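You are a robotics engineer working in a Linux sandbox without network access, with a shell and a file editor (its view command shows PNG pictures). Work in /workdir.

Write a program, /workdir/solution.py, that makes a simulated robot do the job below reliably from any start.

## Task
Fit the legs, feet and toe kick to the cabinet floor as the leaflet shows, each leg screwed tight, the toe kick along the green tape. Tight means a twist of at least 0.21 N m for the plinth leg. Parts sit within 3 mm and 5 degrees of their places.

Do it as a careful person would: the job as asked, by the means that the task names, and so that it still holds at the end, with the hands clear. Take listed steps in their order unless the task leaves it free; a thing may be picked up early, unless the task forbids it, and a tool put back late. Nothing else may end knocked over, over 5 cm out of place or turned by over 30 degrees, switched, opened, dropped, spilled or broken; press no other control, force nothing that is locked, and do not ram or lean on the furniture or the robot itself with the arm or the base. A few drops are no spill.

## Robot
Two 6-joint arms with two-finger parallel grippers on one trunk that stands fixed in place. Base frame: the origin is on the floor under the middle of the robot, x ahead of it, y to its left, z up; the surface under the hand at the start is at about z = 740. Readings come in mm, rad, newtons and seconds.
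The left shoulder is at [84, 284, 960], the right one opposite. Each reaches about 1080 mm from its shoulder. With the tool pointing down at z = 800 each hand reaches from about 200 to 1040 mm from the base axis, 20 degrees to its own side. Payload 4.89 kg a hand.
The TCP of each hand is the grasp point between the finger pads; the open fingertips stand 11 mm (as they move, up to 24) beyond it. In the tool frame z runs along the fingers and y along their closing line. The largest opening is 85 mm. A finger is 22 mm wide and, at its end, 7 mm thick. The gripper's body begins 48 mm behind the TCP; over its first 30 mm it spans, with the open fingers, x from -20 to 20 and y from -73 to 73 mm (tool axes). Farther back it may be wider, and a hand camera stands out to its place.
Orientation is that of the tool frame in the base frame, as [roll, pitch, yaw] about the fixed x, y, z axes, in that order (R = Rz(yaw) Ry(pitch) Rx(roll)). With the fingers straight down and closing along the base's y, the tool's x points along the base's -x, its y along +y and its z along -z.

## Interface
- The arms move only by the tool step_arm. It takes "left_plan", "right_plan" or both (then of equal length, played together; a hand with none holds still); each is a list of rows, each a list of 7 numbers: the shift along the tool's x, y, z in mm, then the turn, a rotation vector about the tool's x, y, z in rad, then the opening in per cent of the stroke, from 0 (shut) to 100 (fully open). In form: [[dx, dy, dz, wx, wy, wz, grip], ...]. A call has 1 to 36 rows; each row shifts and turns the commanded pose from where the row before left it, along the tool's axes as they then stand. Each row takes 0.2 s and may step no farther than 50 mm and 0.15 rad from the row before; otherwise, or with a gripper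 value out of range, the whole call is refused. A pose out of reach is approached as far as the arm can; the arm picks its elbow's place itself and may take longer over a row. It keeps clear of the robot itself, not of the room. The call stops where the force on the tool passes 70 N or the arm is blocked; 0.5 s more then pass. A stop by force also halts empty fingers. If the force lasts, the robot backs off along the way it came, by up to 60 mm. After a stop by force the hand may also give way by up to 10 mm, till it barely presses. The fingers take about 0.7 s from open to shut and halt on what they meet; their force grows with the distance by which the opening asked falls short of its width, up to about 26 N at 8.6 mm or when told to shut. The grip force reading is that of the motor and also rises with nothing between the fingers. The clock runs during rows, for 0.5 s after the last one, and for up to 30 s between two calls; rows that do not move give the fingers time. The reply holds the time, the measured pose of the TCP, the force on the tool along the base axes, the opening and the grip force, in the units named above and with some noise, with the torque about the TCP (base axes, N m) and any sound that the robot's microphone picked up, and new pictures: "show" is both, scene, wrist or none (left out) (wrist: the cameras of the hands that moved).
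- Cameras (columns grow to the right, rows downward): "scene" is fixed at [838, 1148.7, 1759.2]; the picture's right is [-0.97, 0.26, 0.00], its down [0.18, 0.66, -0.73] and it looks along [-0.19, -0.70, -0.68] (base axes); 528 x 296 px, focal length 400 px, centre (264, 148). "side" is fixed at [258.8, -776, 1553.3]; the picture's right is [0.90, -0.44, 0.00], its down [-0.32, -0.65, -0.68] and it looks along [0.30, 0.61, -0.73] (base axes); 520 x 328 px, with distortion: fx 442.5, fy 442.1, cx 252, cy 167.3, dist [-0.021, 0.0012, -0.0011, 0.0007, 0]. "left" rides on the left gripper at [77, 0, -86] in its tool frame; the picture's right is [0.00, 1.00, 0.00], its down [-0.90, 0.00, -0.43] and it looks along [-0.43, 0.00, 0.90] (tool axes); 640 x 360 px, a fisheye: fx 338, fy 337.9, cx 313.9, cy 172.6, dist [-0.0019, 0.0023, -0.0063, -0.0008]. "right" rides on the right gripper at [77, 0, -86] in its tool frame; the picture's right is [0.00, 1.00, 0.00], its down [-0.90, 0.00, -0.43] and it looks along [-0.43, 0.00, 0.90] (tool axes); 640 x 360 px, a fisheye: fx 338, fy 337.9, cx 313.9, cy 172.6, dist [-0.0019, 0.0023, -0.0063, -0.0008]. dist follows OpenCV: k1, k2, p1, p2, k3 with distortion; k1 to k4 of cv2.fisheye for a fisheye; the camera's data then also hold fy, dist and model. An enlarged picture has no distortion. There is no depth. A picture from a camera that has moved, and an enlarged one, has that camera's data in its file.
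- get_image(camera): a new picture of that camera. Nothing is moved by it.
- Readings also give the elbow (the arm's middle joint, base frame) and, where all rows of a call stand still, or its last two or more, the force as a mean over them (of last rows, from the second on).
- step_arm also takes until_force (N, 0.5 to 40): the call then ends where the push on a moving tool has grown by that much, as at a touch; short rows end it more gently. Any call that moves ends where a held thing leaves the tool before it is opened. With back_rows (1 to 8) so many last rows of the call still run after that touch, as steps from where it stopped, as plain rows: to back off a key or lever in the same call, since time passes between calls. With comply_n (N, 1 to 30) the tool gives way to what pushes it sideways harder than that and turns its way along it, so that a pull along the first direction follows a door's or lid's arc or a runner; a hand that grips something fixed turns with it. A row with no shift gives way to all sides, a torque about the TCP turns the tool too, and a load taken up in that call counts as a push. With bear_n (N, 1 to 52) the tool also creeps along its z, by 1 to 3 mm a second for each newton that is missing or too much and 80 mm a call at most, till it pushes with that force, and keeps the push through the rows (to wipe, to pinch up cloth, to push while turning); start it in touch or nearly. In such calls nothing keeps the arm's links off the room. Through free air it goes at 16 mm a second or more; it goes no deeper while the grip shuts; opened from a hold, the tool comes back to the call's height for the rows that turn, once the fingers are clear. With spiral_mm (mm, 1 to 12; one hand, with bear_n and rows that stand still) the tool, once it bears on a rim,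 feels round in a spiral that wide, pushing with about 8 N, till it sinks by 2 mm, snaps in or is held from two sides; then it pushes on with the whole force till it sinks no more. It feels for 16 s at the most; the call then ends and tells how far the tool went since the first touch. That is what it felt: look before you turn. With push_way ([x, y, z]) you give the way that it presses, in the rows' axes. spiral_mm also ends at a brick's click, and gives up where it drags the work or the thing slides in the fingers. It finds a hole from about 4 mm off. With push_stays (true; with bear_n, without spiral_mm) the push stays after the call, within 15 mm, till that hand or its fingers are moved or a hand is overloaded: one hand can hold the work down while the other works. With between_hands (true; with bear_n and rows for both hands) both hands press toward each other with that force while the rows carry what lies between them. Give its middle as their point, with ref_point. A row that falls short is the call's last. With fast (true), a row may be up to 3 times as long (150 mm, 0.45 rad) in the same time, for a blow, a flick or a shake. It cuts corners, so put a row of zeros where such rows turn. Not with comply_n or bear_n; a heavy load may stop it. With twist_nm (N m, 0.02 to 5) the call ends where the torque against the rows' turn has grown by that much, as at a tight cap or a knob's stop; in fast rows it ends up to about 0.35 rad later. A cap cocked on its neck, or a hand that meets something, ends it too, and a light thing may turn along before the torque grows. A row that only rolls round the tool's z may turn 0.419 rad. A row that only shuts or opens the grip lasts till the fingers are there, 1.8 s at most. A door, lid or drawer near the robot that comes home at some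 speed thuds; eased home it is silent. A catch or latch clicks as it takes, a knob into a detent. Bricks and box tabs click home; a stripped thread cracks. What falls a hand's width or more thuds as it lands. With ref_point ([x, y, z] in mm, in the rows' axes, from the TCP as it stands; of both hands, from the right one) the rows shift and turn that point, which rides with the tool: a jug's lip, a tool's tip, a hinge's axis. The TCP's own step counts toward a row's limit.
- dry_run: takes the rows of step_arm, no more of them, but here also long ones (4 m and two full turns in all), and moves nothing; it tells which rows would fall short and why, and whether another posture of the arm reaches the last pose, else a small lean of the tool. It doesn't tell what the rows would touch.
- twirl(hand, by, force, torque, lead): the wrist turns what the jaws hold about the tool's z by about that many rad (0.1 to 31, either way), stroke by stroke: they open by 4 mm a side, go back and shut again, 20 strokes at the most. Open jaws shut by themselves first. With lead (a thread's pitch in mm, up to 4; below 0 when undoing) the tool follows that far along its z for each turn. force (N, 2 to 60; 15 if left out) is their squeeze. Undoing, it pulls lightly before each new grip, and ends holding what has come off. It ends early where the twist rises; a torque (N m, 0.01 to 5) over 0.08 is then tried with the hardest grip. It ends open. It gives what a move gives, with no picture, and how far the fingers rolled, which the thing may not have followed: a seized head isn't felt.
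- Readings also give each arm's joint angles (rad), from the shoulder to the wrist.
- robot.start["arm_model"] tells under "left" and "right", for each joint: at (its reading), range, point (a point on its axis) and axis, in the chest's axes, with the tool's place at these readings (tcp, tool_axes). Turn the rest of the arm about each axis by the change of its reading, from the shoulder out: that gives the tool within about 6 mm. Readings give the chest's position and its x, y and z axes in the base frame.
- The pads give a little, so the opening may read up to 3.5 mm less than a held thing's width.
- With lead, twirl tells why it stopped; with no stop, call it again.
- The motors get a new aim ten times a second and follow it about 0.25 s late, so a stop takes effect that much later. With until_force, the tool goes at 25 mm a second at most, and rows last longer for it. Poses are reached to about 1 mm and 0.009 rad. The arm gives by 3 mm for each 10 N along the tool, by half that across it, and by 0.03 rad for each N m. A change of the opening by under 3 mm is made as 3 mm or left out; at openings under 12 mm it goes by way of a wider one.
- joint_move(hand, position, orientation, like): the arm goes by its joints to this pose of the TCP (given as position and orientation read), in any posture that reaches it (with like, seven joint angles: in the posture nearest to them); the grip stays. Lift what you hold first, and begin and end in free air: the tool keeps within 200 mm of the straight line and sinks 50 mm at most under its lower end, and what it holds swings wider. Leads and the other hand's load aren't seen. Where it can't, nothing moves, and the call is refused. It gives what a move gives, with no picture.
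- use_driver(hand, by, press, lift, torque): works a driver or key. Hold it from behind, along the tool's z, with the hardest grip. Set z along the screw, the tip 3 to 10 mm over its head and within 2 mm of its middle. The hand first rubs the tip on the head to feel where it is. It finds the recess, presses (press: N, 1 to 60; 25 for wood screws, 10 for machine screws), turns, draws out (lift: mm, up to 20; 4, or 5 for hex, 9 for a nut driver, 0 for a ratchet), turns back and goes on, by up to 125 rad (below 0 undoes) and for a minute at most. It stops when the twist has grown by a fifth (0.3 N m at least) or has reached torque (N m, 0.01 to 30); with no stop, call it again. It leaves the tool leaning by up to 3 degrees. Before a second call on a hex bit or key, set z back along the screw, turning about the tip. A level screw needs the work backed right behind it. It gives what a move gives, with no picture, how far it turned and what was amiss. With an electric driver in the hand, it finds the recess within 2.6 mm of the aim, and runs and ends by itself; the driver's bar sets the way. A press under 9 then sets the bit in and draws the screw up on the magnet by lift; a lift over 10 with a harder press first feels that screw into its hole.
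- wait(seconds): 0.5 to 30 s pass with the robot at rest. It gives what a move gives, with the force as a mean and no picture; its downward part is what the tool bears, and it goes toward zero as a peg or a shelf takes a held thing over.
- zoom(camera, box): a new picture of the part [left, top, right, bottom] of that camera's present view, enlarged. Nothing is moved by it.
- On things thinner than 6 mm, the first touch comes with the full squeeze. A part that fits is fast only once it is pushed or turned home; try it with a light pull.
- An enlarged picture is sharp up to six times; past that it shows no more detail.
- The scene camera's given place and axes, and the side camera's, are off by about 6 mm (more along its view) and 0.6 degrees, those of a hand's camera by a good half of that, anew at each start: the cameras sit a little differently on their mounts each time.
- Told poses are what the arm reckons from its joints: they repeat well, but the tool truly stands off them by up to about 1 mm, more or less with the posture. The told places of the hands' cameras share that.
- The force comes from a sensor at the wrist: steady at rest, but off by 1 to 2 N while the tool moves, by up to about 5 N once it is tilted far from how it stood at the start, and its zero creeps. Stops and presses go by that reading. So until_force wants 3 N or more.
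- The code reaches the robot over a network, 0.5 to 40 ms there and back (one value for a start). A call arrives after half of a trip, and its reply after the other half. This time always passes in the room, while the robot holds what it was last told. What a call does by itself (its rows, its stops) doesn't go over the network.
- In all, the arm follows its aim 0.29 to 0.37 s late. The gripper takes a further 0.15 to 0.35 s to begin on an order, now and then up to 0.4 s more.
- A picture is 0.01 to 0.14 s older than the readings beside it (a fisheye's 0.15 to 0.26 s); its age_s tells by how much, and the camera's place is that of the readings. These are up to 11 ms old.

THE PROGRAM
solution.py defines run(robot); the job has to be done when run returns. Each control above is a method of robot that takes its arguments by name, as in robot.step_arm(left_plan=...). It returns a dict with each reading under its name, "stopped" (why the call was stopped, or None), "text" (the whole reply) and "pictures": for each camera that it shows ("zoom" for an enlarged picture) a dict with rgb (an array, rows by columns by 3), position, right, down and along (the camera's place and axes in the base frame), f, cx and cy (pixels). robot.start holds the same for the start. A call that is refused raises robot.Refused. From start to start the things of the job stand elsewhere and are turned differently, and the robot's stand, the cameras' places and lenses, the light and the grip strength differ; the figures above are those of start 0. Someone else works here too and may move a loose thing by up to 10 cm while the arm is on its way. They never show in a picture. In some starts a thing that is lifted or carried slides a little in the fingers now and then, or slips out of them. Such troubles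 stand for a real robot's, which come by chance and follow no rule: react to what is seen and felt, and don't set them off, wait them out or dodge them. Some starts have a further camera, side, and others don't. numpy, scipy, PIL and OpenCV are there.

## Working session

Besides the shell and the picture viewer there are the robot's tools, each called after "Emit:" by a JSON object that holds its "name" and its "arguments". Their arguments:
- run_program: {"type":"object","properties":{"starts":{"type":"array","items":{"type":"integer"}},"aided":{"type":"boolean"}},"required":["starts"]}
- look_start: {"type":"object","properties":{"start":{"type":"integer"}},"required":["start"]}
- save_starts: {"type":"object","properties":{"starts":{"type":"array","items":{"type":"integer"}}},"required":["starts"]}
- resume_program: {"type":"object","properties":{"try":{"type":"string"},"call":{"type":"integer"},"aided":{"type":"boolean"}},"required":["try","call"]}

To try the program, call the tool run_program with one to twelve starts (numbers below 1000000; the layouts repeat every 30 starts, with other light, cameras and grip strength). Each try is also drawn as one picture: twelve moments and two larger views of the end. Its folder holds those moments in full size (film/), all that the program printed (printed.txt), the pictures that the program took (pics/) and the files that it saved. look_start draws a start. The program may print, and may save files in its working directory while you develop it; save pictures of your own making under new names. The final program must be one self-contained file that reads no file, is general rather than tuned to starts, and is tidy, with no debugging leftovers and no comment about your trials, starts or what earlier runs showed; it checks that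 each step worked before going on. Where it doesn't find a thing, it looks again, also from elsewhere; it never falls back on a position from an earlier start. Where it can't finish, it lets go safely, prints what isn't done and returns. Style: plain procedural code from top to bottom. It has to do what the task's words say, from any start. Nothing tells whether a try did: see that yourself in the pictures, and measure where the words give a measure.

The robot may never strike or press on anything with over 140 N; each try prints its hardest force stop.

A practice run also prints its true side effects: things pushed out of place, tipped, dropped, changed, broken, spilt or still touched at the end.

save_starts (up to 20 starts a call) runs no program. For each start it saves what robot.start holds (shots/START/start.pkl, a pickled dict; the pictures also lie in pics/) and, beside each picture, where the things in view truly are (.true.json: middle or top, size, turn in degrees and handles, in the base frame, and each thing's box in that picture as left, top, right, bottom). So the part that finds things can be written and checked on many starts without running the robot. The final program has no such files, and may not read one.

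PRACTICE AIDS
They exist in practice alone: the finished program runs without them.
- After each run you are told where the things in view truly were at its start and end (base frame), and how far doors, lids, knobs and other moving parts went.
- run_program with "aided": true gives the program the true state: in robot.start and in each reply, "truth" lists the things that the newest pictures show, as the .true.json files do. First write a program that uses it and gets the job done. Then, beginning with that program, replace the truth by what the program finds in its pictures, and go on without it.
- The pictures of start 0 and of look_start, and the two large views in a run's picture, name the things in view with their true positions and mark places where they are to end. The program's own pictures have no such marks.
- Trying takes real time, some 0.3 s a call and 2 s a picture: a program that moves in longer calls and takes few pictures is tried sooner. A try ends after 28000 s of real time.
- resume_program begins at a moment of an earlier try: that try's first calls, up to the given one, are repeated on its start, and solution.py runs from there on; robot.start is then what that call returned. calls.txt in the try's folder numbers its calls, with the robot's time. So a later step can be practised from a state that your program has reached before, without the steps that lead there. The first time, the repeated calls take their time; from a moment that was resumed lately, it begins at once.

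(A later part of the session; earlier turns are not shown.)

```bash
cd /workdir && ls -la . dev tmp runs | head -120 && cat t.sh && wc -l dev/*.py
```

```text
.:
total 72
drwxr-xr-x  8 agent agent  4096 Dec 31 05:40 .
drwxr-xr-x 22 root  root   4096 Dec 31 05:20 ..
drwxr-xr-x  2 agent agent  4096 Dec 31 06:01 dev
drwxr-xr-x  2 agent agent  4096 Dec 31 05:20 pics
drwxr-xr-x 13 agent agent  4096 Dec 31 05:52 runs
drwxr-xr-x 52 agent agent  4096 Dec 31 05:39 shots
-rw-r--r--  1 agent agent 36579 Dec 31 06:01 solution.py
drwxr-xr-x  3 agent agent  4096 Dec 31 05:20 start0
-rwxr-xr-x  1 agent agent   158 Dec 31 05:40 t.sh
drwxr-xr-x  2 agent agent  4096 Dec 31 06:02 tmp

dev:
total 80
drwxr-xr-x 2 agent agent  4096 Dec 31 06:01 .
drwxr-xr-x 8 agent agent  4096 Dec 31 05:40 ..
-rw-r--r-- 1 agent agent  1391 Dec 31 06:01 a_head.py
-rw-r--r-- 1 agent agent  4065 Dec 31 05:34 b_kin.py
-rw-r--r-- 1 agent agent  5843 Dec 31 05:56 c_shapes.py
-rw-r--r-- 1 agent agent  2815 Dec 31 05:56 d_parts.py
-rw-r--r-- 1 agent agent  1292 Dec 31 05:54 dbg.py
-rw-r--r-- 1 agent agent  7043 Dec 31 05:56 e_vision.py
-rw-r--r-- 1 agent agent  4273 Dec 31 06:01 f_search.py
-rw-r--r-- 1 agent agent 10322 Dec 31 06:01 g_move.py
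-rw-r--r-- 1 agent agent   668 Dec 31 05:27 mont.py
-rw-r--r-- 1 agent agent   994 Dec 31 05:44 shapefit.py
-rw-r--r-- 1 agent agent   811 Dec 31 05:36 sv.py
-rw-r--r-- 1 agent agent  2562 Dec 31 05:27 x0.py
-rw-r--r-- 1 agent agent  1728 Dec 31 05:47 xp.py

runs:
total 52
drwxr-xr-x 13 agent agent 4096 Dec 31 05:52 .
drwxr-xr-x  8 agent agent 4096 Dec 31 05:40 ..
drwxr-xr-x  4 agent agent 4096 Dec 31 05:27 003_start0
drwxr-xr-x  4 agent agent 4096 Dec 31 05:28 004_start0
drwxr-xr-x  4 agent agent 4096 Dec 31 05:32 005_start0
drwxr-xr-x  4 agent agent 4096 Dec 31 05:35 006_start1
drwxr-xr-x  4 agent agent 4096 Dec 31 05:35 006_start14
drwxr-xr-x  4 agent agent 4096 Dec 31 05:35 006_start2
drwxr-xr-x  4 agent agent 4096 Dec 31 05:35 006_start21
drwxr-xr-x  4 agent agent 4096 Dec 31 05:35 006_start5
drwxr-xr-x  4 agent agent 4096 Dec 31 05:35 006_start9
drwxr-xr-x  4 agent agent 4096 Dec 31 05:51 008_start0
drwxr-xr-x  4 agent agent 4096 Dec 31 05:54 009_start14

tmp:
total 13536
drwxr-xr-x 2 agent agent    4096 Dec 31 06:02 .
drwxr-xr-x 8 agent agent    4096 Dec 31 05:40 ..
-rw-r--r-- 1 agent agent    6573 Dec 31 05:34 k.py
-rw-r--r-- 1 agent agent  825084 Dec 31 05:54 m.png
-rw-r--r-- 1 agent agent 2102449 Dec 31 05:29 m2.png
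-rw-r--r-- 1 agent agent 1763737 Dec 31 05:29 m3.png
-rw-r--r-- 1 agent agent     278 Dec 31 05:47 mount0_left.pkl
-rw-r--r-- 1 agent agent     278 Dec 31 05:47 mount0_right.pkl
-rw-r--r-- 1 agent agent     278 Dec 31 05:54 mount14.pkl
-rw-r--r-- 1 agent agent 2189282 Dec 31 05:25 scene0.png
-rw-r--r-- 1 agent agent 2256942 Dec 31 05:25 scene1.png
-rw-r--r-- 1 agent agent 2351372 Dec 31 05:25 side0.png
-rw-r--r-- 1 agent agent 2319306 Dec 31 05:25 side1.png
-rw-r--r-- 1 agent agent    1095 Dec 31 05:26 tr.py
#!/bin/bash
# runs the python on stdin after the library
cd /workdir; f=$(mktemp tmp/t_XXXX.py); cat dev/[a-z]_*.py dev/dbg.py - > $f; python3 $f "$@"; rm $f
   60 dev/a_head.py
   85 dev/b_kin.py
  116 dev/c_shapes.py
   42 dev/d_parts.py
   23 dev/dbg.py
  147 dev/e_vision.py
   75 dev/f_search.py
  200 dev/g_move.py
   13 dev/mont.py
   21 dev/shapefit.py
   14 dev/sv.py
   54 dev/x0.py
   28 dev/xp.py
  878 total
```

```bash
cd /workdir && cat dev/a_head.py dev/b_kin.py dev/c_shapes.py dev/d_parts.py
```

```text
"""Fits sockets, legs, hangers, toe kick and feet to the cabinet floor, in the leaflet's order.

Lengths are in mm, angles in rad, and a pose is a 4 x 4 matrix in the base frame.
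"""
import functools
import itertools
import math

import cv2
import numpy as np
from scipy.spatial.transform import Rotation

DEG = math.pi / 180
TABLE = 740.0
HANDS = ('left', 'right')

now = {}      # the newest readings
arms = {}     # for each hand: link lengths, the opening asked for, the camera's correction
things = []   # all that has been found on the table


# ---------------------------------------------------------------- poses

def shift(x=0.0, y=0.0, z=0.0):
    pose = np.eye(4)
    pose[:3, 3] = x, y, z
    return pose


def turn(x=0.0, y=0.0, z=0.0):
    pose = np.eye(4)
    pose[:3, :3] = cv2.Rodrigues(np.array([x, y, z], float))[0]
    return pose


def inverse(pose):
    back = np.eye(4)
    back[:3, :3] = pose[:3, :3].T
    back[:3, 3] = -pose[:3, :3].T @ pose[:3, 3]
    return back


def carry(pose, points):
    return np.asarray(points, float) @ pose[:3, :3].T + pose[:3, 3]


def turn_between(one, other):
    return Rotation.from_matrix(one[:3, :3].T @ other[:3, :3]).as_rotvec()


def norm(vectors):
    return np.sqrt(np.sum(np.square(vectors), axis=-1))


def wrap(angle, period=2 * math.pi):
    return (angle + period / 2) % period - period / 2


DOWN = turn(y=math.pi)


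# ---------------------------------------------------------------- the arms

def note(reply):
    now.update(reply)
    return reply


def tool_pose(hand):
    pose = shift(*now[hand + '_position'])
    pose[:3, :3] = Rotation.from_euler('xyz', now[hand + '_orientation']).as_matrix()
    return pose


def learn_arm(hand):
    model = now['arm_model'][hand]
    point, axis = np.array(model['point']), np.array(model['axis'])
    side, along = axis[1], np.array(model['tool_axes'][2])
    wrist = point[6] + along * ((point[5] - point[6]) @ along)
    arms[hand] = dict(
        base=point[0] + now['chest position'], upper=norm(np.cross(point[3] - point[1], side)),
        fore=norm(np.cross(point[4] - point[3], side)), knuckle=norm(np.cross(wrist - point[4], side)),
        tool=(model['tcp'] - wrist) @ along, offset=(wrist - point[0]) @ side,
        fore_offset=(point[4] - point[0]) @ side, limits=np.array(model['range'])[[0, 1, 3, 4, 5, 6]],
        opening=85.0, mount=np.eye(4))


def solve_arm(hand, pose, spare=0.1):
    """Joint angles and the places of wrist, wrist joint, forearm's end and elbow; None if out of reach."""
    arm = arms[hand]
    along = pose[:3, 2]
    wrist = pose[:3, 3] - arm['tool'] * along
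    dx, dy = wrist[:2] - arm['base'][:2]
    if math.hypot(dx, dy) < 120 + 900 * spare:
        return None
    swing = math.atan2(dy, dx) - math.asin(arm['offset'] / math.hypot(dx, dy))
    out = np.array([math.cos(swing), math.sin(swing), 0])
    side = np.array([-out[1], out[0], 0])
    up = np.array([0, 0, 1.0])
    pitch = math.atan2(-along @ out, -along[2])
    lean = math.asin(min(max(along @ side, -1), 1))
    link = out * math.cos(pitch) - up * math.sin(pitch)
    roll = math.atan2(pose[:3, 1] @ -link, pose[:3, 0] @ -link)
    joint = wrist - arm['knuckle'] * link
    far, high = (joint - arm['base']) @ out, joint[2] - arm['base'][2]
    upper, fore = arm['upper'], arm['fore']
    cosine = (far ** 2 + high ** 2 - upper ** 2 - fore ** 2) / (2 * upper * fore)
    bend = math.acos(min(max(cosine, -1), 1))
    shoulder = math.atan2(far, high) - math.atan2(fore * math.sin(bend), upper + fore * math.cos(bend))
    angles = np.array([swing, shoulder, bend, shoulder + bend - pitch, math.pi / 2 + lean, roll])
    room = np.minimum(angles - arm['limits'][:, 0], arm['limits'][:, 1] - angles).min()
    if spare > 0 and (room < spare or bend < 3.5 * spare or abs(lean) > 1.3 - spare):
        return None
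    elbow = arm['base'] + upper * (out * math.sin(shoulder) + up * math.cos(shoulder)) + side * arm['fore_offset']
    return angles, np.array([wrist, joint, joint + side * (arm['fore_offset'] - arm['offset']), elbow])


def way(hand, start, end, step=45.0, turn_step=0.13):
    """Poses along a straight line; the tool turns the way round that the wrist's joints allow."""
    first, last = solve_arm(hand, start, 0)[0], solve_arm(hand, end, 0)[0]

    def between(part):
        swing, shoulder, bend, nod, lean, roll = first + (last - first) * part
        pose = turn(z=swing) @ turn(y=shoulder + bend - nod) @ turn(x=lean - math.pi / 2) @ turn(z=roll) @ DOWN
        pose[:3, 3] = start[:3, 3] + (end[:3, 3] - start[:3, 3]) * part
        return pose

    turning = 8 * max(norm(turn_between(between(k / 8), between((k + 1) / 8))) for k in range(8))
    count = max(1, math.ceil(norm(end[:3, 3] - start[:3, 3]) / step), math.ceil(turning / turn_step))
    return [between((k + 1) / count) for k in range(count)]


def follow(robot, hand, poses, **options):
    """Runs through the poses; the reply tells if the arm was stopped."""
    for first in range(0, len(poses), 36):
        rows, before = [], tool_pose(hand)
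        for pose in poses[first:first + 36]:
            step = [*(inverse(before) @ pose)[:3, 3], *turn_between(before, pose), arms[hand]['opening'] / 0.85]
            rows.append([round(float(value), 5) for value in step])
            before = pose
        reply = note(robot.step_arm(**{hand + '_plan': rows}, **options))
        if reply['stopped']:
            break
    return reply


# ---------------------------------------------------------------- shapes

def line(start, end, pitch=2.0):
    """A straight edge as rows of a point and the edge's direction there."""
    start, length = np.array(start, float), norm(np.subtract(end, start))
    along = (end - start) / length
    return np.array([[*(start + along * far), *along] for far in np.arange(1.5, length - 1, pitch)]).reshape(-1, 6)


def circle(x, y, z, radius, pitch=2.0):
    angle = np.linspace(0, 2 * math.pi, max(12, int(2 * math.pi * radius / pitch)), endpoint=False)
    cos, sin = np.cos(angle), np.sin(angle)
    return np.stack([x + radius * cos, y + radius * sin, z + 0 * cos, -sin, cos, 0 * cos], 1)


def block(x, y, half_x, half_y, bottom, top, pitch=2.0):
    middle, half = np.array([x, y, (bottom + top) / 2]), np.array([half_x, half_y, (top - bottom) / 2])
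    signs = np.array(list(itertools.product((-1, 1), repeat=3)))
    edges = [line(middle + half * sign, middle + half * (sign + 2 * axis), pitch)
             for sign in signs for axis in np.eye(3) if sign @ axis < 0 and half @ axis > 3]
    return dict(middle=middle, half=half, edges=np.vstack(edges), hull=middle + half * signs, walls=[])


def lathe(x, y, profile, smooth=()):
    """An upright turned body from its convex (radius, height) profile, anticlockwise; smooth corners show no edge."""
    corner = np.array(profile, float)
    side = np.roll(corner, -1, 0) - corner
    real = (corner[:, 0] > 0) | (side[:, 0] != 0)
    normal = side[real, ::-1] * (1, -1) / norm(side[real])[:, None]
    return dict(middle=np.array([x, y, 0.0]), normal=normal, level=(normal * corner[real]).sum(1),
                edges=np.vstack([circle(x, y, z, r) for k, (r, z) in enumerate(profile) if r > 0 and k not in smooth]),
                hull=np.vstack([circle(x, y, z, r, 8)[:, :3] for r, z in profile if r > 0]),
                walls=[(r, z, z + dz) for (r, z), (dr, dz) in zip(corner, side) if dr == 0 and dz > 0])


def easel(half_width, lean, height, depth):
    """The leaflet's leaning card, with the lines between its panels, and the room behind it."""
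    def spot(y, part):
        return lean * part, y, height * part

    edges = [line(spot(y, 0), spot(y, 1), 8) for y in (-half_width, 0, half_width)]
    edges += [line(spot(-half_width, part), spot(half_width, part), 5) for part in (0, 1)]
    hull = [(x, y, z) for x, z in ((0, 0), (lean, height), (depth, 0)) for y in (-half_width, half_width)]
    return dict(block(depth / 2, 0, depth / 2, half_width, 0, height), edges=np.vstack(edges), hull=np.array(hull),
                slope=np.array([-height, 0, lean]) / math.hypot(lean, height))


def shape(solids, marks=()):
    hull = np.vstack([solid['hull'] for solid in solids])
    return dict(solids=solids, edges=np.vstack([solid['edges'] for solid in solids] + list(marks)), hull=hull,
                middle=(hull.max(0) + hull.min(0)) / 2, half=(hull.max(0) - hull.min(0)) / 2)


def distance(kind, points):
    """From points in the shape's own frame to its surface, below 0 inside."""
    nearest = np.full(points.shape[:-1], 1e4)
    for solid in SHAPES[kind]['solids']:
        x, y, z = (points[..., k] - solid['middle'][k] for k in range(3))
        if 'half' in solid:
            x, y, z = abs(x) - solid['half'][0], abs(y) - solid['half'][1], abs(z) - solid['half'][2]
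            far = np.sqrt(np.maximum(x, 0) ** 2 + np.maximum(y, 0) ** 2 + np.maximum(z, 0) ** 2)
            far += np.minimum(np.maximum(np.maximum(x, y), z), 0)
        else:
            far = (np.stack([np.sqrt(x * x + y * y), z], -1) @ solid['normal'].T - solid['level']).max(-1)
        if 'slope' in solid:
            far = np.maximum(far, points @ solid['slope'])
        nearest = np.minimum(nearest, far)
    return nearest


def gap(points, radii, others, most=30.0):
    """The least room between some balls and the given things."""
    radii = np.broadcast_to(radii, len(points))
    for thing in others:
        local, form = carry(inverse(thing['pose']), points), SHAPES[thing['kind']]
        near = (abs(local - form['middle']) - form['half']).max(1) - radii < most
        if near.any():
            most = min(most, (distance(thing['kind'], local[near]) - radii[near]).min())
    return most


def middle(kind, pose):
    return carry(pose, SHAPES[kind]['middle'])


def corners(kind, pose):
    return carry(pose, SHAPES[kind]['hull'])


def resting(kind, attitude):
    """The pose in which a thing so turned rests on the plane z = 0, with its middle over the origin."""
    return shift(*-middle(kind, attitude)[:2], -corners(kind, attitude)[:, 2].min()) @ attitude


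def visible_edges(kind, camera, hidden=None):
    """The edges and outlines that are seen from a point in the shape's own frame."""
    edges = [SHAPES[kind]['edges']]
    for solid in SHAPES[kind]['solids']:
        x, y, _ = solid['middle']
        away, toward = math.hypot(camera[0] - x, camera[1] - y), math.atan2(camera[1] - y, camera[0] - x)
        for (radius, low, high), side in itertools.product(solid['walls'], (-1, 1)):
            if away > radius:
                angle = toward + side * math.acos(radius / away)
                spot = x + radius * math.cos(angle), y + radius * math.sin(angle)
                edges.append(line((*spot, low), (*spot, high), 1.5))
    edges = np.vstack(edges)
    rays = (camera - edges[:, :3]) / norm(camera - edges[:, :3])[:, None]
    seen = (distance(kind, edges[:, :3] + 0.6 * rays) > -0.02) & (abs((rays * edges[:, 3:]).sum(1)) < 0.96)
    edges, rays = edges[seen], rays[seen]
    sight = edges[:, None, :3] + rays[:, None] * (np.arange(1, 22) ** 1.45 + 0.5)[:, None]
    seen = distance(kind, sight).min(1) > -0.05
    for other, pose in hidden or ():
        seen &= distance(other, carry(pose, sight)).min(1) > -0.5
    return edges[seen]


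# ---------------------------------------------------------------- the kit

FLOOR_TOP = 18.0
STUDS = [(x, y) for x in (62.6, -61.4) for y in (-125, 125)]   # the tape runs along the floor's +x edge
SIDES = list(itertools.product((-1, 1), repeat=2))

SHAPES = dict(
    floor=shape([block(0, 0, 124.5, 180, 0, 18, 4), block(0, 186, 13, 18, 0, 24, 12), block(0, -186, 13, 18, 0, 24, 12)]
                + [lathe(x, y + dy, [(0, 18), (3.5, 18), (3.5, 30), (1.8, 34), (0, 34)])
                   for x, y in STUDS for dy in (-28, 28)]
                + [lathe(x, y, [(0, 18), (4, 18), (4, 29), (2.8, 31), (0, 31)]) for x, y in STUDS],
                [line((101, -180, 18), (101, 180, 18), 4)]),
    leg_rack=shape([block(0, 0, 68, 81, 0, 12, 4)], [circle(38 * x, 48.5 * y, 12, 17.3, 4) for x, y in SIDES]),
    foot_rack=shape([block(0, 0, 73, 73, 0, 24, 4)], [circle(43 * x, 43 * y, 24, 11.5, 3) for x, y in SIDES]),
    stand=shape([block(0, 0, 80.5, 23.5, 0, 4, 3)] + [block(72 * x, 15.5 * y, 8, 8, 4, 20, 3) for x, y in SIDES]),
    leaflet=shape([easel(211, 146, 265, 193)]),
    wall=shape([block(100, 0, 100, 1500, 0, 1500, 500)]),
    socket=shape([block(0, 0, 35.9, 22.9, 0, 5),
                  lathe(0, 0, [(16.6, 5), (21.3, 5), (21.3, 27), (18.7, 27), (16.6, 24.5)])],
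                 [circle(x, 0, 5, r) for x, r in ((-28, 4.3), (0, 5), (28, 4.3))]),
    leg=shape([lathe(0, 0, [(4.2, 0), (14.7, 0), (16, 1.3), (16, 63), (4.2, 63)], (3, 4)),
               lathe(0, 0, [(10.5, 62), (16, 62), (16, 86), (12.4, 86), (10.5, 84)], (0, 1))]),
    hanger=shape([lathe(0, 0, [(16.6, 3), (19, 0), (21.3, 0), (21.3, 16), (16.6, 16)]),
                  lathe(34, 0, [(4.7, 0), (9.3, 0), (9.3, 16), (7.7, 16), (4.7, 12.5)]), block(23, 0, 3, 5, 0, 15)]),
    foot=shape([lathe(0, 0, [(0, 0), (8.4, 0), (9.9, 2), (9.9, 21), (0, 21)]),
                lathe(0, 0, [(0, 21), (25, 21), (25, 32), (23, 34), (0, 34)])], [circle(0, 0, 34, 17.1, 1.3)]),
    board=shape([block(0, 0, 6.4, 180, 0, 100, 4)]
                + [solid for y in (-125, 125) for solid in (
                    block(-7.5, y, 1.5, 12, 43, 74, 3), block(-15.5, y, 9, 6.8, 43.5, 53.5),
                    lathe(-19.5, y, [(0, 27.5), (1.5, 27.5), (4, 33), (4, 43.5), (0, 43.5)]))]))

# The ways in which a thing comes to rest: its attitude, and the turn about the vertical after which it looks the same.
UPRIGHT, OVERTURNED = np.eye(4), turn(x=math.pi)
RESTS = dict(
    floor=[(UPRIGHT, 360)], leg_rack=[(UPRIGHT, 180)], foot_rack=[(UPRIGHT, 90)], stand=[(UPRIGHT, 180)],
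    leaflet=[(UPRIGHT, 360)], board=[(UPRIGHT, 360)],
    socket=[(UPRIGHT, 180), (OVERTURNED, 180), (turn(x=94 * DEG), 360)],
    leg=[(turn(y=90 * DEG), 180), (UPRIGHT, 1)],
    hanger=[(UPRIGHT, 360)],
    foot=[(UPRIGHT, 1), (turn(y=52 * DEG), 360), (OVERTURNED, 1)])
```

```bash
cd /workdir && cat dev/e_vision.py dev/f_search.py
```

```text
# ---------------------------------------------------------------- pictures

CAMERA = shift(76.8, 0, -86) @ turn(y=-25.47 * DEG) @ turn(z=90 * DEG)


def finger_tip(opening):
    """How far the fingertips stand beyond the TCP."""
    return math.sqrt(57.15 ** 2 - (opening / 2 - 5) ** 2) - 32.8


def develop(picture, hand, tool, opening):
    image = cv2.GaussianBlur(picture['rgb'].astype(np.float32), (0, 0), 0.8)
    image = np.sqrt(image / np.percentile(image[::8, ::8], 75, axis=(0, 1)).clip(1).astype(np.float32))
    view = dict(image=image, hand=hand, tool=tool, f=picture['f'],
                centre=np.array([picture['cx'], picture['cy']]) - 0.5, free=np.zeros(image.shape[:2], np.uint8))
    view['free'][4:-4, 4:-4] = 1
    inner, tip = opening / 2 - 0.7, finger_tip(opening) + 1
    for side in (-1, 1):
        for half, thick, back, front in ((12, 15, 40, 0), (20, 35, 70, 38)):
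            box = itertools.product((-half, half), (side * inner, side * (inner + thick)), (tip - back, tip - front))
            blot(view['free'], view, carry(tool, list(box)))
    return view


def eye(view):
    return view['tool'] @ CAMERA @ arms[view['hand']]['mount']


def project(view, points):
    seen = carry(inverse(eye(view)), points)
    return seen[..., :2] / seen[..., 2:].clip(1) * view['f'] + view['centre']


def unproject(view, pixel, height):
    camera = eye(view)
    ray = camera[:3, :3] @ np.append((pixel - view['centre']) / view['f'], 1)
    return camera[:3, 3] + ray * (height - camera[2, 3]) / ray[2]


def blot(mask, view, points):
    cv2.fillConvexPoly(mask, cv2.convexHull(project(view, points).round().clip(-9999, 9999).astype(np.int32)), 0)


def sample(image, pixels, mode=cv2.INTER_LINEAR):
    grid = pixels.astype(np.float32).reshape(len(pixels), -1, 2)
    return cv2.remap(image, grid, None, mode).reshape(pixels.shape[:-1] + image.shape[2:])


def outline(view, kind, pose, others=()):
    """The edges that the camera would see of a thing at this pose: points, their pixels and the pixels' normals."""
    hidden = [(other['kind'], inverse(other['pose']) @ pose) for other in others]
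    edges = visible_edges(kind, carry(inverse(pose), eye(view)[:3, 3]), hidden)
    points = carry(pose, edges[:, :3])
    pixels = project(view, points)
    along = project(view, points + edges[:, 3:] @ pose[:3, :3].T) - pixels
    seen = in_sight(view, points)
    return points[seen], pixels[seen], along[seen, ::-1] * (1, -1) / norm(along[seen])[:, None]


def in_sight(view, points):
    """Which points lie in the picture and not behind a finger."""
    column, row = project(view, points).round().astype(int).T
    return view['free'][row.clip(0, view['free'].shape[0] - 1), column.clip(0, view['free'].shape[1] - 1)] > 0


def find_edges(view, pixels, normals, reach):
    """For each pixel, the way along its normal to the likeliest edge, and a weight from 0 to 1."""
    steps = np.arange(-reach - 2, reach + 3)
    grid = pixels[:, None] + steps[:, None] * normals[:, None]
    aside = 1.5 * normals[:, None, ::-1] * (1, -1)
    one, mid, other = (sample(view['image'], grid + k * aside) for k in (-1, 0, 1))
    profile = (one + mid + other) / 3
    across = norm(profile[:, 2:] - profile[:, :-2]) / 2
    along = norm(other - one)[:, 2:-2] / 3
    before, here, after = across[:, :-2], across[:, 1:-1], across[:, 2:]
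    worth = (here >= before) * (here > after) * (here > 2 * along) * here ** 2 / (here ** 2 + 0.015 ** 2)
    best = np.arange(len(pixels)), (worth * (1 - 0.6 * abs(steps[2:-2]) / reach)).argmax(1)
    bend = (2 * here - before - after)[best].clip(1e-6)
    return best[1] - reach + ((after - before)[best] / (2 * bend)).clip(-0.5, 0.5), worth[best]


def edge_terms(view, kind, pose, reach, others=()):
    """Edge points, the directions in which the picture pulls them, how far (mm), and their weights."""
    points, pixels, normals = outline(view, kind, pose, others)
    if len(points) == 0:
        return points, points, np.zeros(0), np.zeros(0)
    camera = eye(view)
    depth = (points - camera[:3, 3]) @ camera[:3, 2]
    scale = view['f'] / depth.mean()
    reach = max(2, round(reach * scale))
    miss, weight = find_edges(view, pixels, normals, reach)
    slant = -((pixels - view['centre']) * normals).sum(1) / view['f']
    pull = np.column_stack([normals, slant]) @ camera[:3, :3].T * (view['f'] / depth / scale)[:, None]
    return points, pull, miss / scale, weight


def levers(points, pull, frame):
    """How the edge points follow small shifts and turns in the given frame."""
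    return np.hstack([pull @ frame[:3, :3], np.cross(points - frame[:3, 3], pull) @ frame[:3, :3]])


def robust_step(lever, miss, weight, reach, slack, so_far):
    step = np.zeros(len(slack))
    for width in (reach, reach / 2, reach / 3, reach / 4):
        trust = weight / (1 + ((miss - lever @ step) / width) ** 2) ** 2
        step = np.linalg.solve(lever.T @ (lever * trust[:, None]) + np.diag(slack ** -2.0),
                               lever.T @ (miss * trust) - so_far / slack ** 2)
    return step


def fit(views, kind, pose, slack, reaches=(3, 2, 1, 0.7), axes=np.eye(4), others=()):
    """Moves the pose till its edges lie on the pictures'. Gives it with the share of its edges that were found.

    slack tells how freely it shifts along (mm) and turns about (degrees) the given axes.
    """
    slack, moved = np.array(slack) * (1, 1, 1, DEG, DEG, DEG), np.zeros(6)
    for reach in reaches:
        terms = [edge_terms(view, kind, pose, reach, others) for view in views]
        points, pull, miss, weight = (np.concatenate(part) for part in zip(*terms))
        if len(points) < 20:
            return pose, 0.0
        frame = axes.copy()
        frame[:3, 3] = middle(kind, pose)
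        lever = levers(points, pull, frame)
        step = robust_step(lever, miss, weight, reach, slack, moved)
        pose = frame @ shift(*step[:3]) @ turn(*step[3:]) @ inverse(frame) @ pose
        moved += step
    return pose, float(np.mean(np.minimum(2 * weight, 1) * (abs(miss - lever @ step) < reach)))


def calibrate(hand, views, floor):
    """Finds how the camera sits on the hand, together with the floor's pose, from views around the floor."""
    slack = np.array([3, 3, 4, 0.5 * DEG, 0.5 * DEG, 0.5 * DEG, 20, 20, 3, 0.1 * DEG, 0.1 * DEG, 5 * DEG])
    moved = np.zeros(12)
    for reach in (9, 7, 5, 3, 2, 1.5, 1, 1):
        terms = []
        for view in views:
            points, pull, miss, weight = edge_terms(view, 'floor', floor, reach)
            terms.append((np.hstack([-levers(points, pull, eye(view)), levers(points, pull, floor)]), miss, weight))
        lever, miss, weight = (np.concatenate(part) for part in zip(*terms))
        step = robust_step(lever, miss, weight, reach, slack, moved)
        arms[hand]['mount'] = arms[hand]['mount'] @ shift(*step[:3]) @ turn(*step[3:6])
        floor = floor @ shift(*step[6:9]) @ turn(*step[9:])
        moved += step
    return floor, float(np.mean(np.minimum(2 * weight, 1) * (abs(miss) < reach)))


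# ---------------------------------------------------------------- finding things in pictures

GRID = 2.0


def edge_field(view, spot):
    """For each pixel, how plainly an edge runs there, as a vector at twice its direction in the table's plane."""
    camera = eye(view)
    scale = view['f'] / (camera[2, 3] - spot[2])
    image = cv2.GaussianBlur(view['image'], (0, 0), 0.4 * scale)
    across, down = (cv2.Sobel(image, cv2.CV_32F, k, 1 - k, scale=max(1, scale) / 8) for k in (1, 0))
    field = ((down + 1j * across) ** 2).sum(2)
    field = field / (abs(field) + 0.025 ** 2) * np.exp(2j * math.atan2(camera[1, 0], camera[0, 0])) * view['free']
    return cv2.GaussianBlur(np.dstack([field.real, field.imag, view['free']]).astype(np.float32), (0, 0), 1.3 * scale)


def chart(views, low, high):
    """A map of the pictures' edges over a stretch of the table; its layers, one for each height, are made on demand."""
    spot = np.array([*np.add(low, high) / 2, TABLE])
    return dict(views=views, fields=[edge_field(view, spot) for view in views], low=np.array(low, float), spot=spot,
                size=tuple(int(side / GRID) for side in np.subtract(high, low)), layers={})


def rectify(view, image, origin, size, height):
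    """The image laid out on a level plane at this height over the table; columns run along x, rows along y."""
    plane = np.array([[GRID, 0, origin[0]], [0, GRID, origin[1]], [0, 0, TABLE + height], [0, 0, 1]])
    lens = np.array([[view['f'], 0, view['centre'][0], 0], [0, view['f'], view['centre'][1], 0], [0, 0, 1, 0]])
    return cv2.warpPerspective(image, lens @ inverse(eye(view)) @ plane, size, flags=cv2.INTER_LINEAR | cv2.WARP_INVERSE_MAP)


def layer(area, height):
    if height not in area['layers']:
        total = sum(rectify(view, field, area['low'], area['size'], height) for view, field in zip(area['views'], area['fields']))
        area['layers'][height] = total[..., :2] / np.maximum(total[..., 2:], 1)
    return area['layers'][height]


def likeness(area, kind, pose):
    """How well the thing's edges match the map, for each place of its middle."""
    camera = eye(area['views'][0])[:3, 3] - area['spot'] if len(area['views']) == 1 else np.array([0, 0, 450.0])
    edges = visible_edges(kind, carry(inverse(pose), camera))
    points, along = carry(pose, edges[:, :3]), edges[:, 3:] @ pose[:3, :3].T
    heights = np.round(points[:, 2] / 4).astype(int)
    along = along - (camera - points) * (along[:, 2] / (camera - points)[:, 2])[:, None]
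    double = 2 * np.arctan2(along[:, 1], along[:, 0])
    cells = np.round(points[:, :2] / GRID).astype(int)
    reach, total, count = abs(cells).max(), 0, 0
    for height in np.unique(heights):
        here = heights == height
        if here.mean() > 0.06:
            stamp = np.zeros((2 * reach + 1, 2 * reach + 1, 2), np.float32)
            np.add.at(stamp, (cells[here, 1] + reach, cells[here, 0] + reach),
                      np.stack([np.cos(double[here]), np.sin(double[here])], 1))
            wide = cv2.copyMakeBorder(layer(area, 4 * height), *[reach] * 4, cv2.BORDER_CONSTANT)
            total, count = total + cv2.matchTemplate(wide, stamp, cv2.TM_CCORR), count + here.sum()
    return total / count


def guesses(area, kind, count, heights=(0,)):
    """The likeliest poses on the map for each way in which the thing can rest."""
    found = []
    step = 15 if SHAPES[kind]['half'].max() < 50 else 3 if SHAPES[kind]['half'].max() < 100 else 1.5
    for (attitude, period), height in itertools.product(RESTS[kind], heights):
        poses = [shift(z=height) @ turn(z=yaw * DEG) @ resting(kind, attitude) for yaw in np.arange(0, period, step)]
        best, which = np.zeros(area['size'][::-1], np.float32), np.zeros(area['size'][::-1], int)
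        for number, pose in enumerate(poses):
            score = likeness(area, kind, pose)
            which[score > best] = number
            best = np.maximum(best, score)
        peaks = np.argwhere((best == cv2.dilate(best, np.ones((9, 9)))) & (best > 0.12))
        for row, column in sorted(peaks, key=lambda peak: -best[tuple(peak)])[:count]:
            found.append((best[row, column], shift(*area['low'] + GRID * np.array([column, row]), TABLE) @ poses[which[row, column]]))
    return found
```

```bash
cd /workdir && cat dev/g_move.py dev/dbg.py; tail -50 solution.py
```

```text
# ---------------------------------------------------------------- moving clear of things

class Trouble(Exception):
    """A step has not worked."""


def lattice(x, y, z, pitch, radius):
    axes = [np.linspace(low, high, math.ceil(abs(high - low) / pitch) + 1) for low, high in (x, y, z)]
    return [(a, b, c, radius) for a, b, c in itertools.product(*axes) if a in x or b in y or c in z]


@functools.lru_cache(None)
def hand_balls(opening):
    """Fingers, knuckles, body and camera as balls (x, y, z, radius) in the tool frame."""
    inner, tip, wide = opening / 2, finger_tip(opening), 62 + 0.15 * opening
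    finger = np.array(lattice((-11, 11), (inner, inner + 7.5), (tip - 4, tip), 4, 0)
                      + lattice((-11, 11), (inner, inner + 7.5), (tip - 38, tip - 9), 7.5, 0)
                      + lattice((-8, 8), (inner + 13.5, inner + 13.5), (tip - 39, tip - 7), 6, 0.5)
                      + lattice((-16, 16), (inner + 4, inner + 31), (tip - 60, tip - 44), 11, 2))
    body = (lattice((-19, 19), (-wide, wide), (-100, -51), 17, 3) + lattice((62, 98), (-15, 15), (-121, -87), 18, 5)
            + lattice((-55, -30), (-15, 15), (-125, -88), 19, 5) + [(0, 0, z, 47) for z in range(-130, -230, -30)])
    return np.vstack([finger, finger * (1, -1, 1, 1), body])


def arm_balls(joints):
    return np.vstack([np.linspace(joints[0], joints[1], 3), np.linspace(joints[1], joints[2], 3),
                      np.linspace(joints[2], joints[3], 7)])


def clearance(hand, pose, opening, others, load=None, spare=0.1):
    """The least room that hand, arm and load have at this pose; far below 0 if it is out of reach."""
    solved = solve_arm(hand, pose, spare)
    if solved is None:
        return -100.0
    balls, links = hand_balls(round(opening)), arm_balls(solved[1])
    points, radii = np.vstack([carry(pose, balls[:, :3]), links]), np.append(balls[:, 3], np.full(len(links), 66))
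    if load:
        held = carry(pose @ inverse(load['grip']), SHAPES[load['kind']]['edges'][::3, :3])
        points, radii = np.vstack([points, held]), np.append(radii, np.zeros(len(held)))
    idle = HANDS[hand == 'left']
    joints = solve_arm(idle, tool_pose(idle), 0)[1]
    beside = np.vstack([arm_balls(joints), np.linspace(joints[0], carry(tool_pose(idle), (0, 0, -40)), 4)])
    apart = (norm(np.vstack([points[::12], links])[:, None] - beside).min(1) - np.append(radii[::12], [66] * len(links)))
    return gap(points, radii, others, min(30, (points[:, 2] - radii).min() - TABLE, apart.min() - 105))


def all_but(*left_out):
    return [thing for thing in things if not any(thing is one for one in left_out)]


def go(robot, hand, pose, step=45.0, rest=0, exact=False):
    """Moves straight to the pose through free air and rests there for some rows."""
    for attempt in range(3):
        reply = follow(robot, hand, way(hand, tool_pose(hand), pose, step) + [pose] * max(rest, exact))
        if reply['stopped']:
            raise Trouble(reply['stopped'])
        short = norm(tool_pose(hand)[:3, 3] - pose[:3, 3]) + 40 * norm(turn_between(tool_pose(hand), pose))
        if short < (0.9 if exact else 7):
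            return
    if short > 4:
        raise Trouble(f'the {hand} arm falls short of its aim')


def travel(robot, hand, goal, load=None, rest=0, exact=False):
    """Goes up, across and down to the goal, as high as the things on the way make necessary."""
    start, others, opening = tool_pose(hand), all_but(load), now[hand + '_gripper_width']
    need = min(15, *(clearance(hand, end, opening, others, load, 0.02) - 3 for end in (start, goal)))
    base = arms[hand]['base']
    for detour, rise in itertools.product((False, True), (0, 40, 90, 150, 220, -80)):
        height = max(start[2, 3], goal[2, 3]) + rise
        stops = [shift(z=height - start[2, 3]) @ start, shift(z=height - goal[2, 3]) @ goal, goal]
        if detour:
            stops.insert(1, shift(base[0] + 450, 0.6 * base[1], height) @ DOWN)
        if not all(solve_arm(hand, stop, 0.02) for stop in stops):
            continue
        path = [start]
        for stop in stops:
            if not np.allclose(path[-1], stop):
                path += way(hand, path[-1], stop, 32 if load else 45)
        if all(clearance(hand, pose, opening, others, load, 0.02) > max(need, -2) for pose in path[1:]):
            reply = follow(robot, hand, path[1:] + [goal] * max(rest, 1))
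            if reply['stopped']:
                raise Trouble(reply['stopped'])
            if exact or norm(tool_pose(hand)[:3, 3] - goal[:3, 3]) > 8:
                go(robot, hand, goal, rest=rest, exact=exact)
            return
    raise Trouble(f'the {hand} arm finds no free way')


def park(robot, hand):
    base = arms[hand]['base']
    goal = shift(base[0] + 280, 1.6 * base[1], TABLE + 340) @ DOWN
    if norm(tool_pose(hand)[:3, 3] - goal[:3, 3]) > 20:
        travel(robot, hand, goal)


def take_over(robot, hand):
    """Makes room for this hand."""
    park(robot, HANDS[hand == 'left'])


def set_fingers(robot, hand, opening):
    arms[hand]['opening'] = opening
    note(robot.step_arm(**{hand + '_plan': [[0, 0, 0, 0, 0, 0, opening / 0.85]]}))
    return now[hand + '_gripper_width']


# ---------------------------------------------------------------- looking

def snap(robot, hand, points, margin=0.0):
    """An enlarged picture of these points from where the hand stands."""
    lens = robot.start['pictures'][hand]
    seen = carry(inverse(tool_pose(hand) @ CAMERA), points)
    aside = norm(seen[:, :2]).clip(1e-6)
    pixels = seen[:, :2] * (lens['f'] * np.arctan2(aside, seen[:, 2]) / aside)[:, None] + (lens['cx'], lens['cy'])
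    size = np.array(lens['rgb'].shape[1::-1])
    low, high = pixels.min(0).clip(0, size), pixels.max(0).clip(0, size)
    half = np.clip((high - low).max() / 2 + margin * lens['f'] / norm(seen).mean(), 55, 0.46 * size[1])
    centre = ((low + high) / 2).clip(half, size - half)
    picture = robot.zoom(camera=hand, box=[*map(float, centre - half), *map(float, centre + half)])['pictures']['zoom']
    tool = tool_pose(hand)
    axes = np.array([picture['right'], picture['down'], picture['along']]).T
    tool[:3, :3] = Rotation.from_matrix(axes @ CAMERA[:3, :3].T).as_matrix()
    return develop(picture, hand, tool, now[hand + '_gripper_width'])


def viewpoint(hand, points, away, lean=0, heading=None, ignore=None):
    """A free pose from which the camera sees the points, near the lean (degrees from above) and heading asked for."""
    target, roll = (points.min(0) + points.max(0)) / 2, solve_arm(hand, tool_pose(hand), 0)[0][5]
    options = []
    for yaw, tilt, more in itertools.product(np.arange(0, 360, 20) * DEG, (0, -12, 12, 25, 38), (0, 70)):
        pose = turn(z=yaw + (heading or 0)) @ turn(y=(25.47 - lean - tilt) * DEG) @ DOWN
        pose[:3, 3] = target - carry(pose @ CAMERA, (0, 0, away + more))
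        solved = solve_arm(hand, pose)
        if solved:
            turning = abs(solved[0][5] - roll) if heading is None else 5 * abs(wrap(yaw))
            options.append((turning + 0.15 * abs(tilt) + 0.03 * more, pose))
    best, least = None, np.inf
    for cost, pose in sorted(options, key=lambda option: option[0]):
        if cost < least and clearance(hand, pose, 85, things) > 25:
            rays = carry(pose @ CAMERA, (0, 0, 0)) - points[::max(1, len(points) // 12)]
            tall = [thing for thing in all_but(ignore) if thing['kind'] in ('board', 'leaflet', 'leg')]
            cost += sum(gap(carry(pose @ CAMERA, (0, 0, 0)) - np.linspace(0.2, 0.95, 30)[:, None] * ray, 0, tall, 5) < 3
                        for ray in rays)
            if cost < least:
                best, least = pose, cost
    if best is None:
        raise Trouble(f'the {hand} camera finds no place to look from')
    return best


def look(robot, hand, points, away, margin, **wishes):
    travel(robot, hand, viewpoint(hand, np.array(points), away, **wishes), rest=4)
    return snap(robot, hand, points, margin)


def survey(robot, hand, lean=0):
    """Overlapping pictures of this hand's half of the table."""
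    take_over(robot, hand)
    side = np.sign(arms[hand]['base'][1])
    spots = [(470, 110), (470, 350), (470, 590), (860, 590), (860, 350), (860, 110)]
    return [look(robot, hand, [(x, side * y, TABLE)], 440, 300, lean=lean) for x, y in spots]


def floor_guesses(views):
    """Where the floor may lie, from the green tape."""
    origin, size = np.array([200, -800]), (500, 800)
    total = 0
    for view in views:
        red, green, blue = np.log(view['image'] + 0.2).transpose(2, 0, 1)
        total = total + rectify(view, np.dstack([2 * green - red - blue, 0 * red + 1]) * view['free'][..., None],
                                origin, size, FLOOR_TOP)
    green = cv2.GaussianBlur(total[..., 0] / np.maximum(total[..., 1], 1), (0, 0), 1)
    tape = (green > (np.median(green) + np.percentile(green, 99.8)) / 2).astype(np.uint8)
    contour = max(cv2.findContours(tape, cv2.RETR_EXTERNAL, cv2.CHAIN_APPROX_NONE)[0], key=cv2.contourArea)
    centre, (wide, long), angle = cv2.minAreaRect(contour)
    return [shift(*origin + GRID * np.array(centre), TABLE) @ turn(z=(angle + 90 * (wide > long) + flip) * DEG)
            @ shift(-113, aside) for flip in (0, 180) for aside in range(-24, 25, 8)]


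def settle_floor(views, poses):
    return max((fit(views, 'floor', pose, (9, 9, 0.01, 0.01, 0.01, 3), (8, 5, 3)) for pose in poses), key=lambda f: f[1])[0]


def calibrate_on_floor(robot, hand, floor):
    """Looks at the floor from several sides. This hand's own measure of it is kept for placing things."""
    take_over(robot, hand)
    views = []
    for extra in (0, 25):
        for heading, lean, away in ((140, 5, 400), (70, 42, 380), (0, 45, 380), (0, 0, 380), (-70, 42, 380), (-140, 5, 400)):
            views.append(look(robot, hand, corners('floor', floor['pose']), away, 15, lean=lean, heading=(heading + extra) * DEG))
        first = settle_floor(views, [floor['pose'] @ shift(x, y) for x in (-6, 0, 6) for y in (-8, 0, 8)])
        pose, share = calibrate(hand, views, first)
        if share > 0.55:
            floor['pose'] = arms[hand]['floor'] = pose
            return views
        arms[hand]['mount'] = np.eye(4)
    raise Trouble(f'the {hand} camera could not be calibrated on the cabinet floor')

import pickle,glob,sys,time
np.set_printoptions(precision=2,suppress=True,linewidth=170)
def p6(P): return np.r_[P[:3,3],Rotation.from_matrix(P[:3,:3]).as_euler('xyz',degrees=True)]
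def overlay(view,items,crop=True,size=500):
    im=(view['image']**2*190).clip(0,255).astype(np.uint8)
    allp=[outline(view,k,P)[1] for k,P in items]; px=np.vstack(allp)
    lo,hi=(px.min(0)-15,px.max(0)+15) if crop and len(px) else (np.zeros(2),np.array([640.,640]))
    c=(lo+hi)/2; s=size/max(hi-lo)
    M=np.array([[s,0,size/2-s*c[0]],[0,s,size/2-s*c[1]]])
    im=cv2.warpAffine(im,M,(size,size),flags=cv2.INTER_CUBIC)
    for q in px@M[:,:2].T+M[:,2]: cv2.circle(im,tuple((q*8).round().astype(int)),6,(255,0,0),-1,cv2.LINE_AA,3)
    return im
def sheet(ims,cols,name='tmp/m.png'):
    while len(ims)%cols: ims=ims+[ims[0]*0]
    cv2.imwrite(name,np.vstack([np.hstack(ims[i:i+cols]) for i in range(0,len(ims),cols)])[:,:,::-1])
def campose(p):
    C=np.eye(4); C[:3]=np.array([p['right'],p['down'],p['along'],p['position']]).T; return C
note(pickle.load(open('/workdir/shots/0/start.pkl','rb')))
for h in HANDS: learn_arm(h)
def load(f):
    p=pickle.load(open(f,'rb')) if isinstance(f,str) else f
    T=campose(p)@inverse(CAMERA); T[:3,3]=p['tool'][:3,3]
    return develop(p,p['hand'],T,p.get('w',85))
    """Where the floor may lie, from the green tape."""
    origin, size = np.array([200, -800]), (500, 800)
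    total = 0
    for view in views:
        red, green, blue = np.log(view['image'] + 0.2).transpose(2, 0, 1)
        total = total + rectify(view, np.dstack([2 * green - red - blue, 0 * red + 1]) * view['free'][..., None],
                                origin, size, FLOOR_TOP)
    green = cv2.GaussianBlur(total[..., 0] / np.maximum(total[..., 1], 1), (0, 0), 1)
    tape = (green > (np.median(green) + np.percentile(green, 99.8)) / 2).astype(np.uint8)
    contour = max(cv2.findContours(tape, cv2.RETR_EXTERNAL, cv2.CHAIN_APPROX_NONE)[0], key=cv2.contourArea)
    centre, (wide, long), angle = cv2.minAreaRect(contour)
    return [shift(*origin + GRID * np.array(centre), TABLE) @ turn(z=(angle + 90 * (wide > long) + flip) * DEG)
            @ shift(-113, aside) for flip in (0, 180) for aside in range(-24, 25, 8)]


def settle_floor(views, poses):
    return max((fit(views, 'floor', pose, (9, 9, 0.01, 0.01, 0.01, 3), (8, 5, 3)) for pose in poses), key=lambda f: f[1])[0]


def calibrate_on_floor(robot, hand, floor):
    """Looks at the floor from several sides. This hand's own measure of it is kept for placing things."""
    take_over(robot, hand)
    views = []
    for extra in (0, 25):
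        for heading, lean, away in ((140, 5, 400), (70, 42, 380), (0, 45, 380), (0, 0, 380), (-70, 42, 380), (-140, 5, 400)):
            views.append(look(robot, hand, corners('floor', floor['pose']), away, 15, lean=lean, heading=(heading + extra) * DEG))
        first = settle_floor(views, [floor['pose'] @ shift(x, y) for x in (-6, 0, 6) for y in (-8, 0, 8)])
        pose, share = calibrate(hand, views, first)
        if share > 0.55:
            floor['pose'] = arms[hand]['floor'] = pose
            return views
        arms[hand]['mount'] = np.eye(4)
    raise Trouble(f'the {hand} camera could not be calibrated on the cabinet floor')

import pickle
np.set_printoptions(precision=2,suppress=True,linewidth=170)
def p6(P): return np.r_[P[:3,3],Rotation.from_matrix(P[:3,:3]).as_euler('xyz',degrees=True)]
RAW=[]
_dev=develop
def develop(picture,hand,tool,opening):
    RAW.append(dict(picture,hand=hand,tool=tool,w=opening)); return _dev(picture,hand,tool,opening)
def run(robot):
    note(robot.start)
    for h in HANDS: learn_arm(h)
    V=survey(robot,'left')+survey(robot,'right')
    floor=dict(kind='floor',pose=settle_floor(V,floor_guesses(V))); things.append(floor)
    things.append(dict(kind='leaflet',pose=floor['pose']@shift(260)))
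    for h in HANDS[::-1]: calibrate_on_floor(robot,h,floor)
    print(p6(arms['left']['floor']),p6(inverse(arms['left']['floor'])@arms['right']['floor']))
    pickle.dump((RAW,arms,now['truth']),open('survey.pkl','wb'))
```

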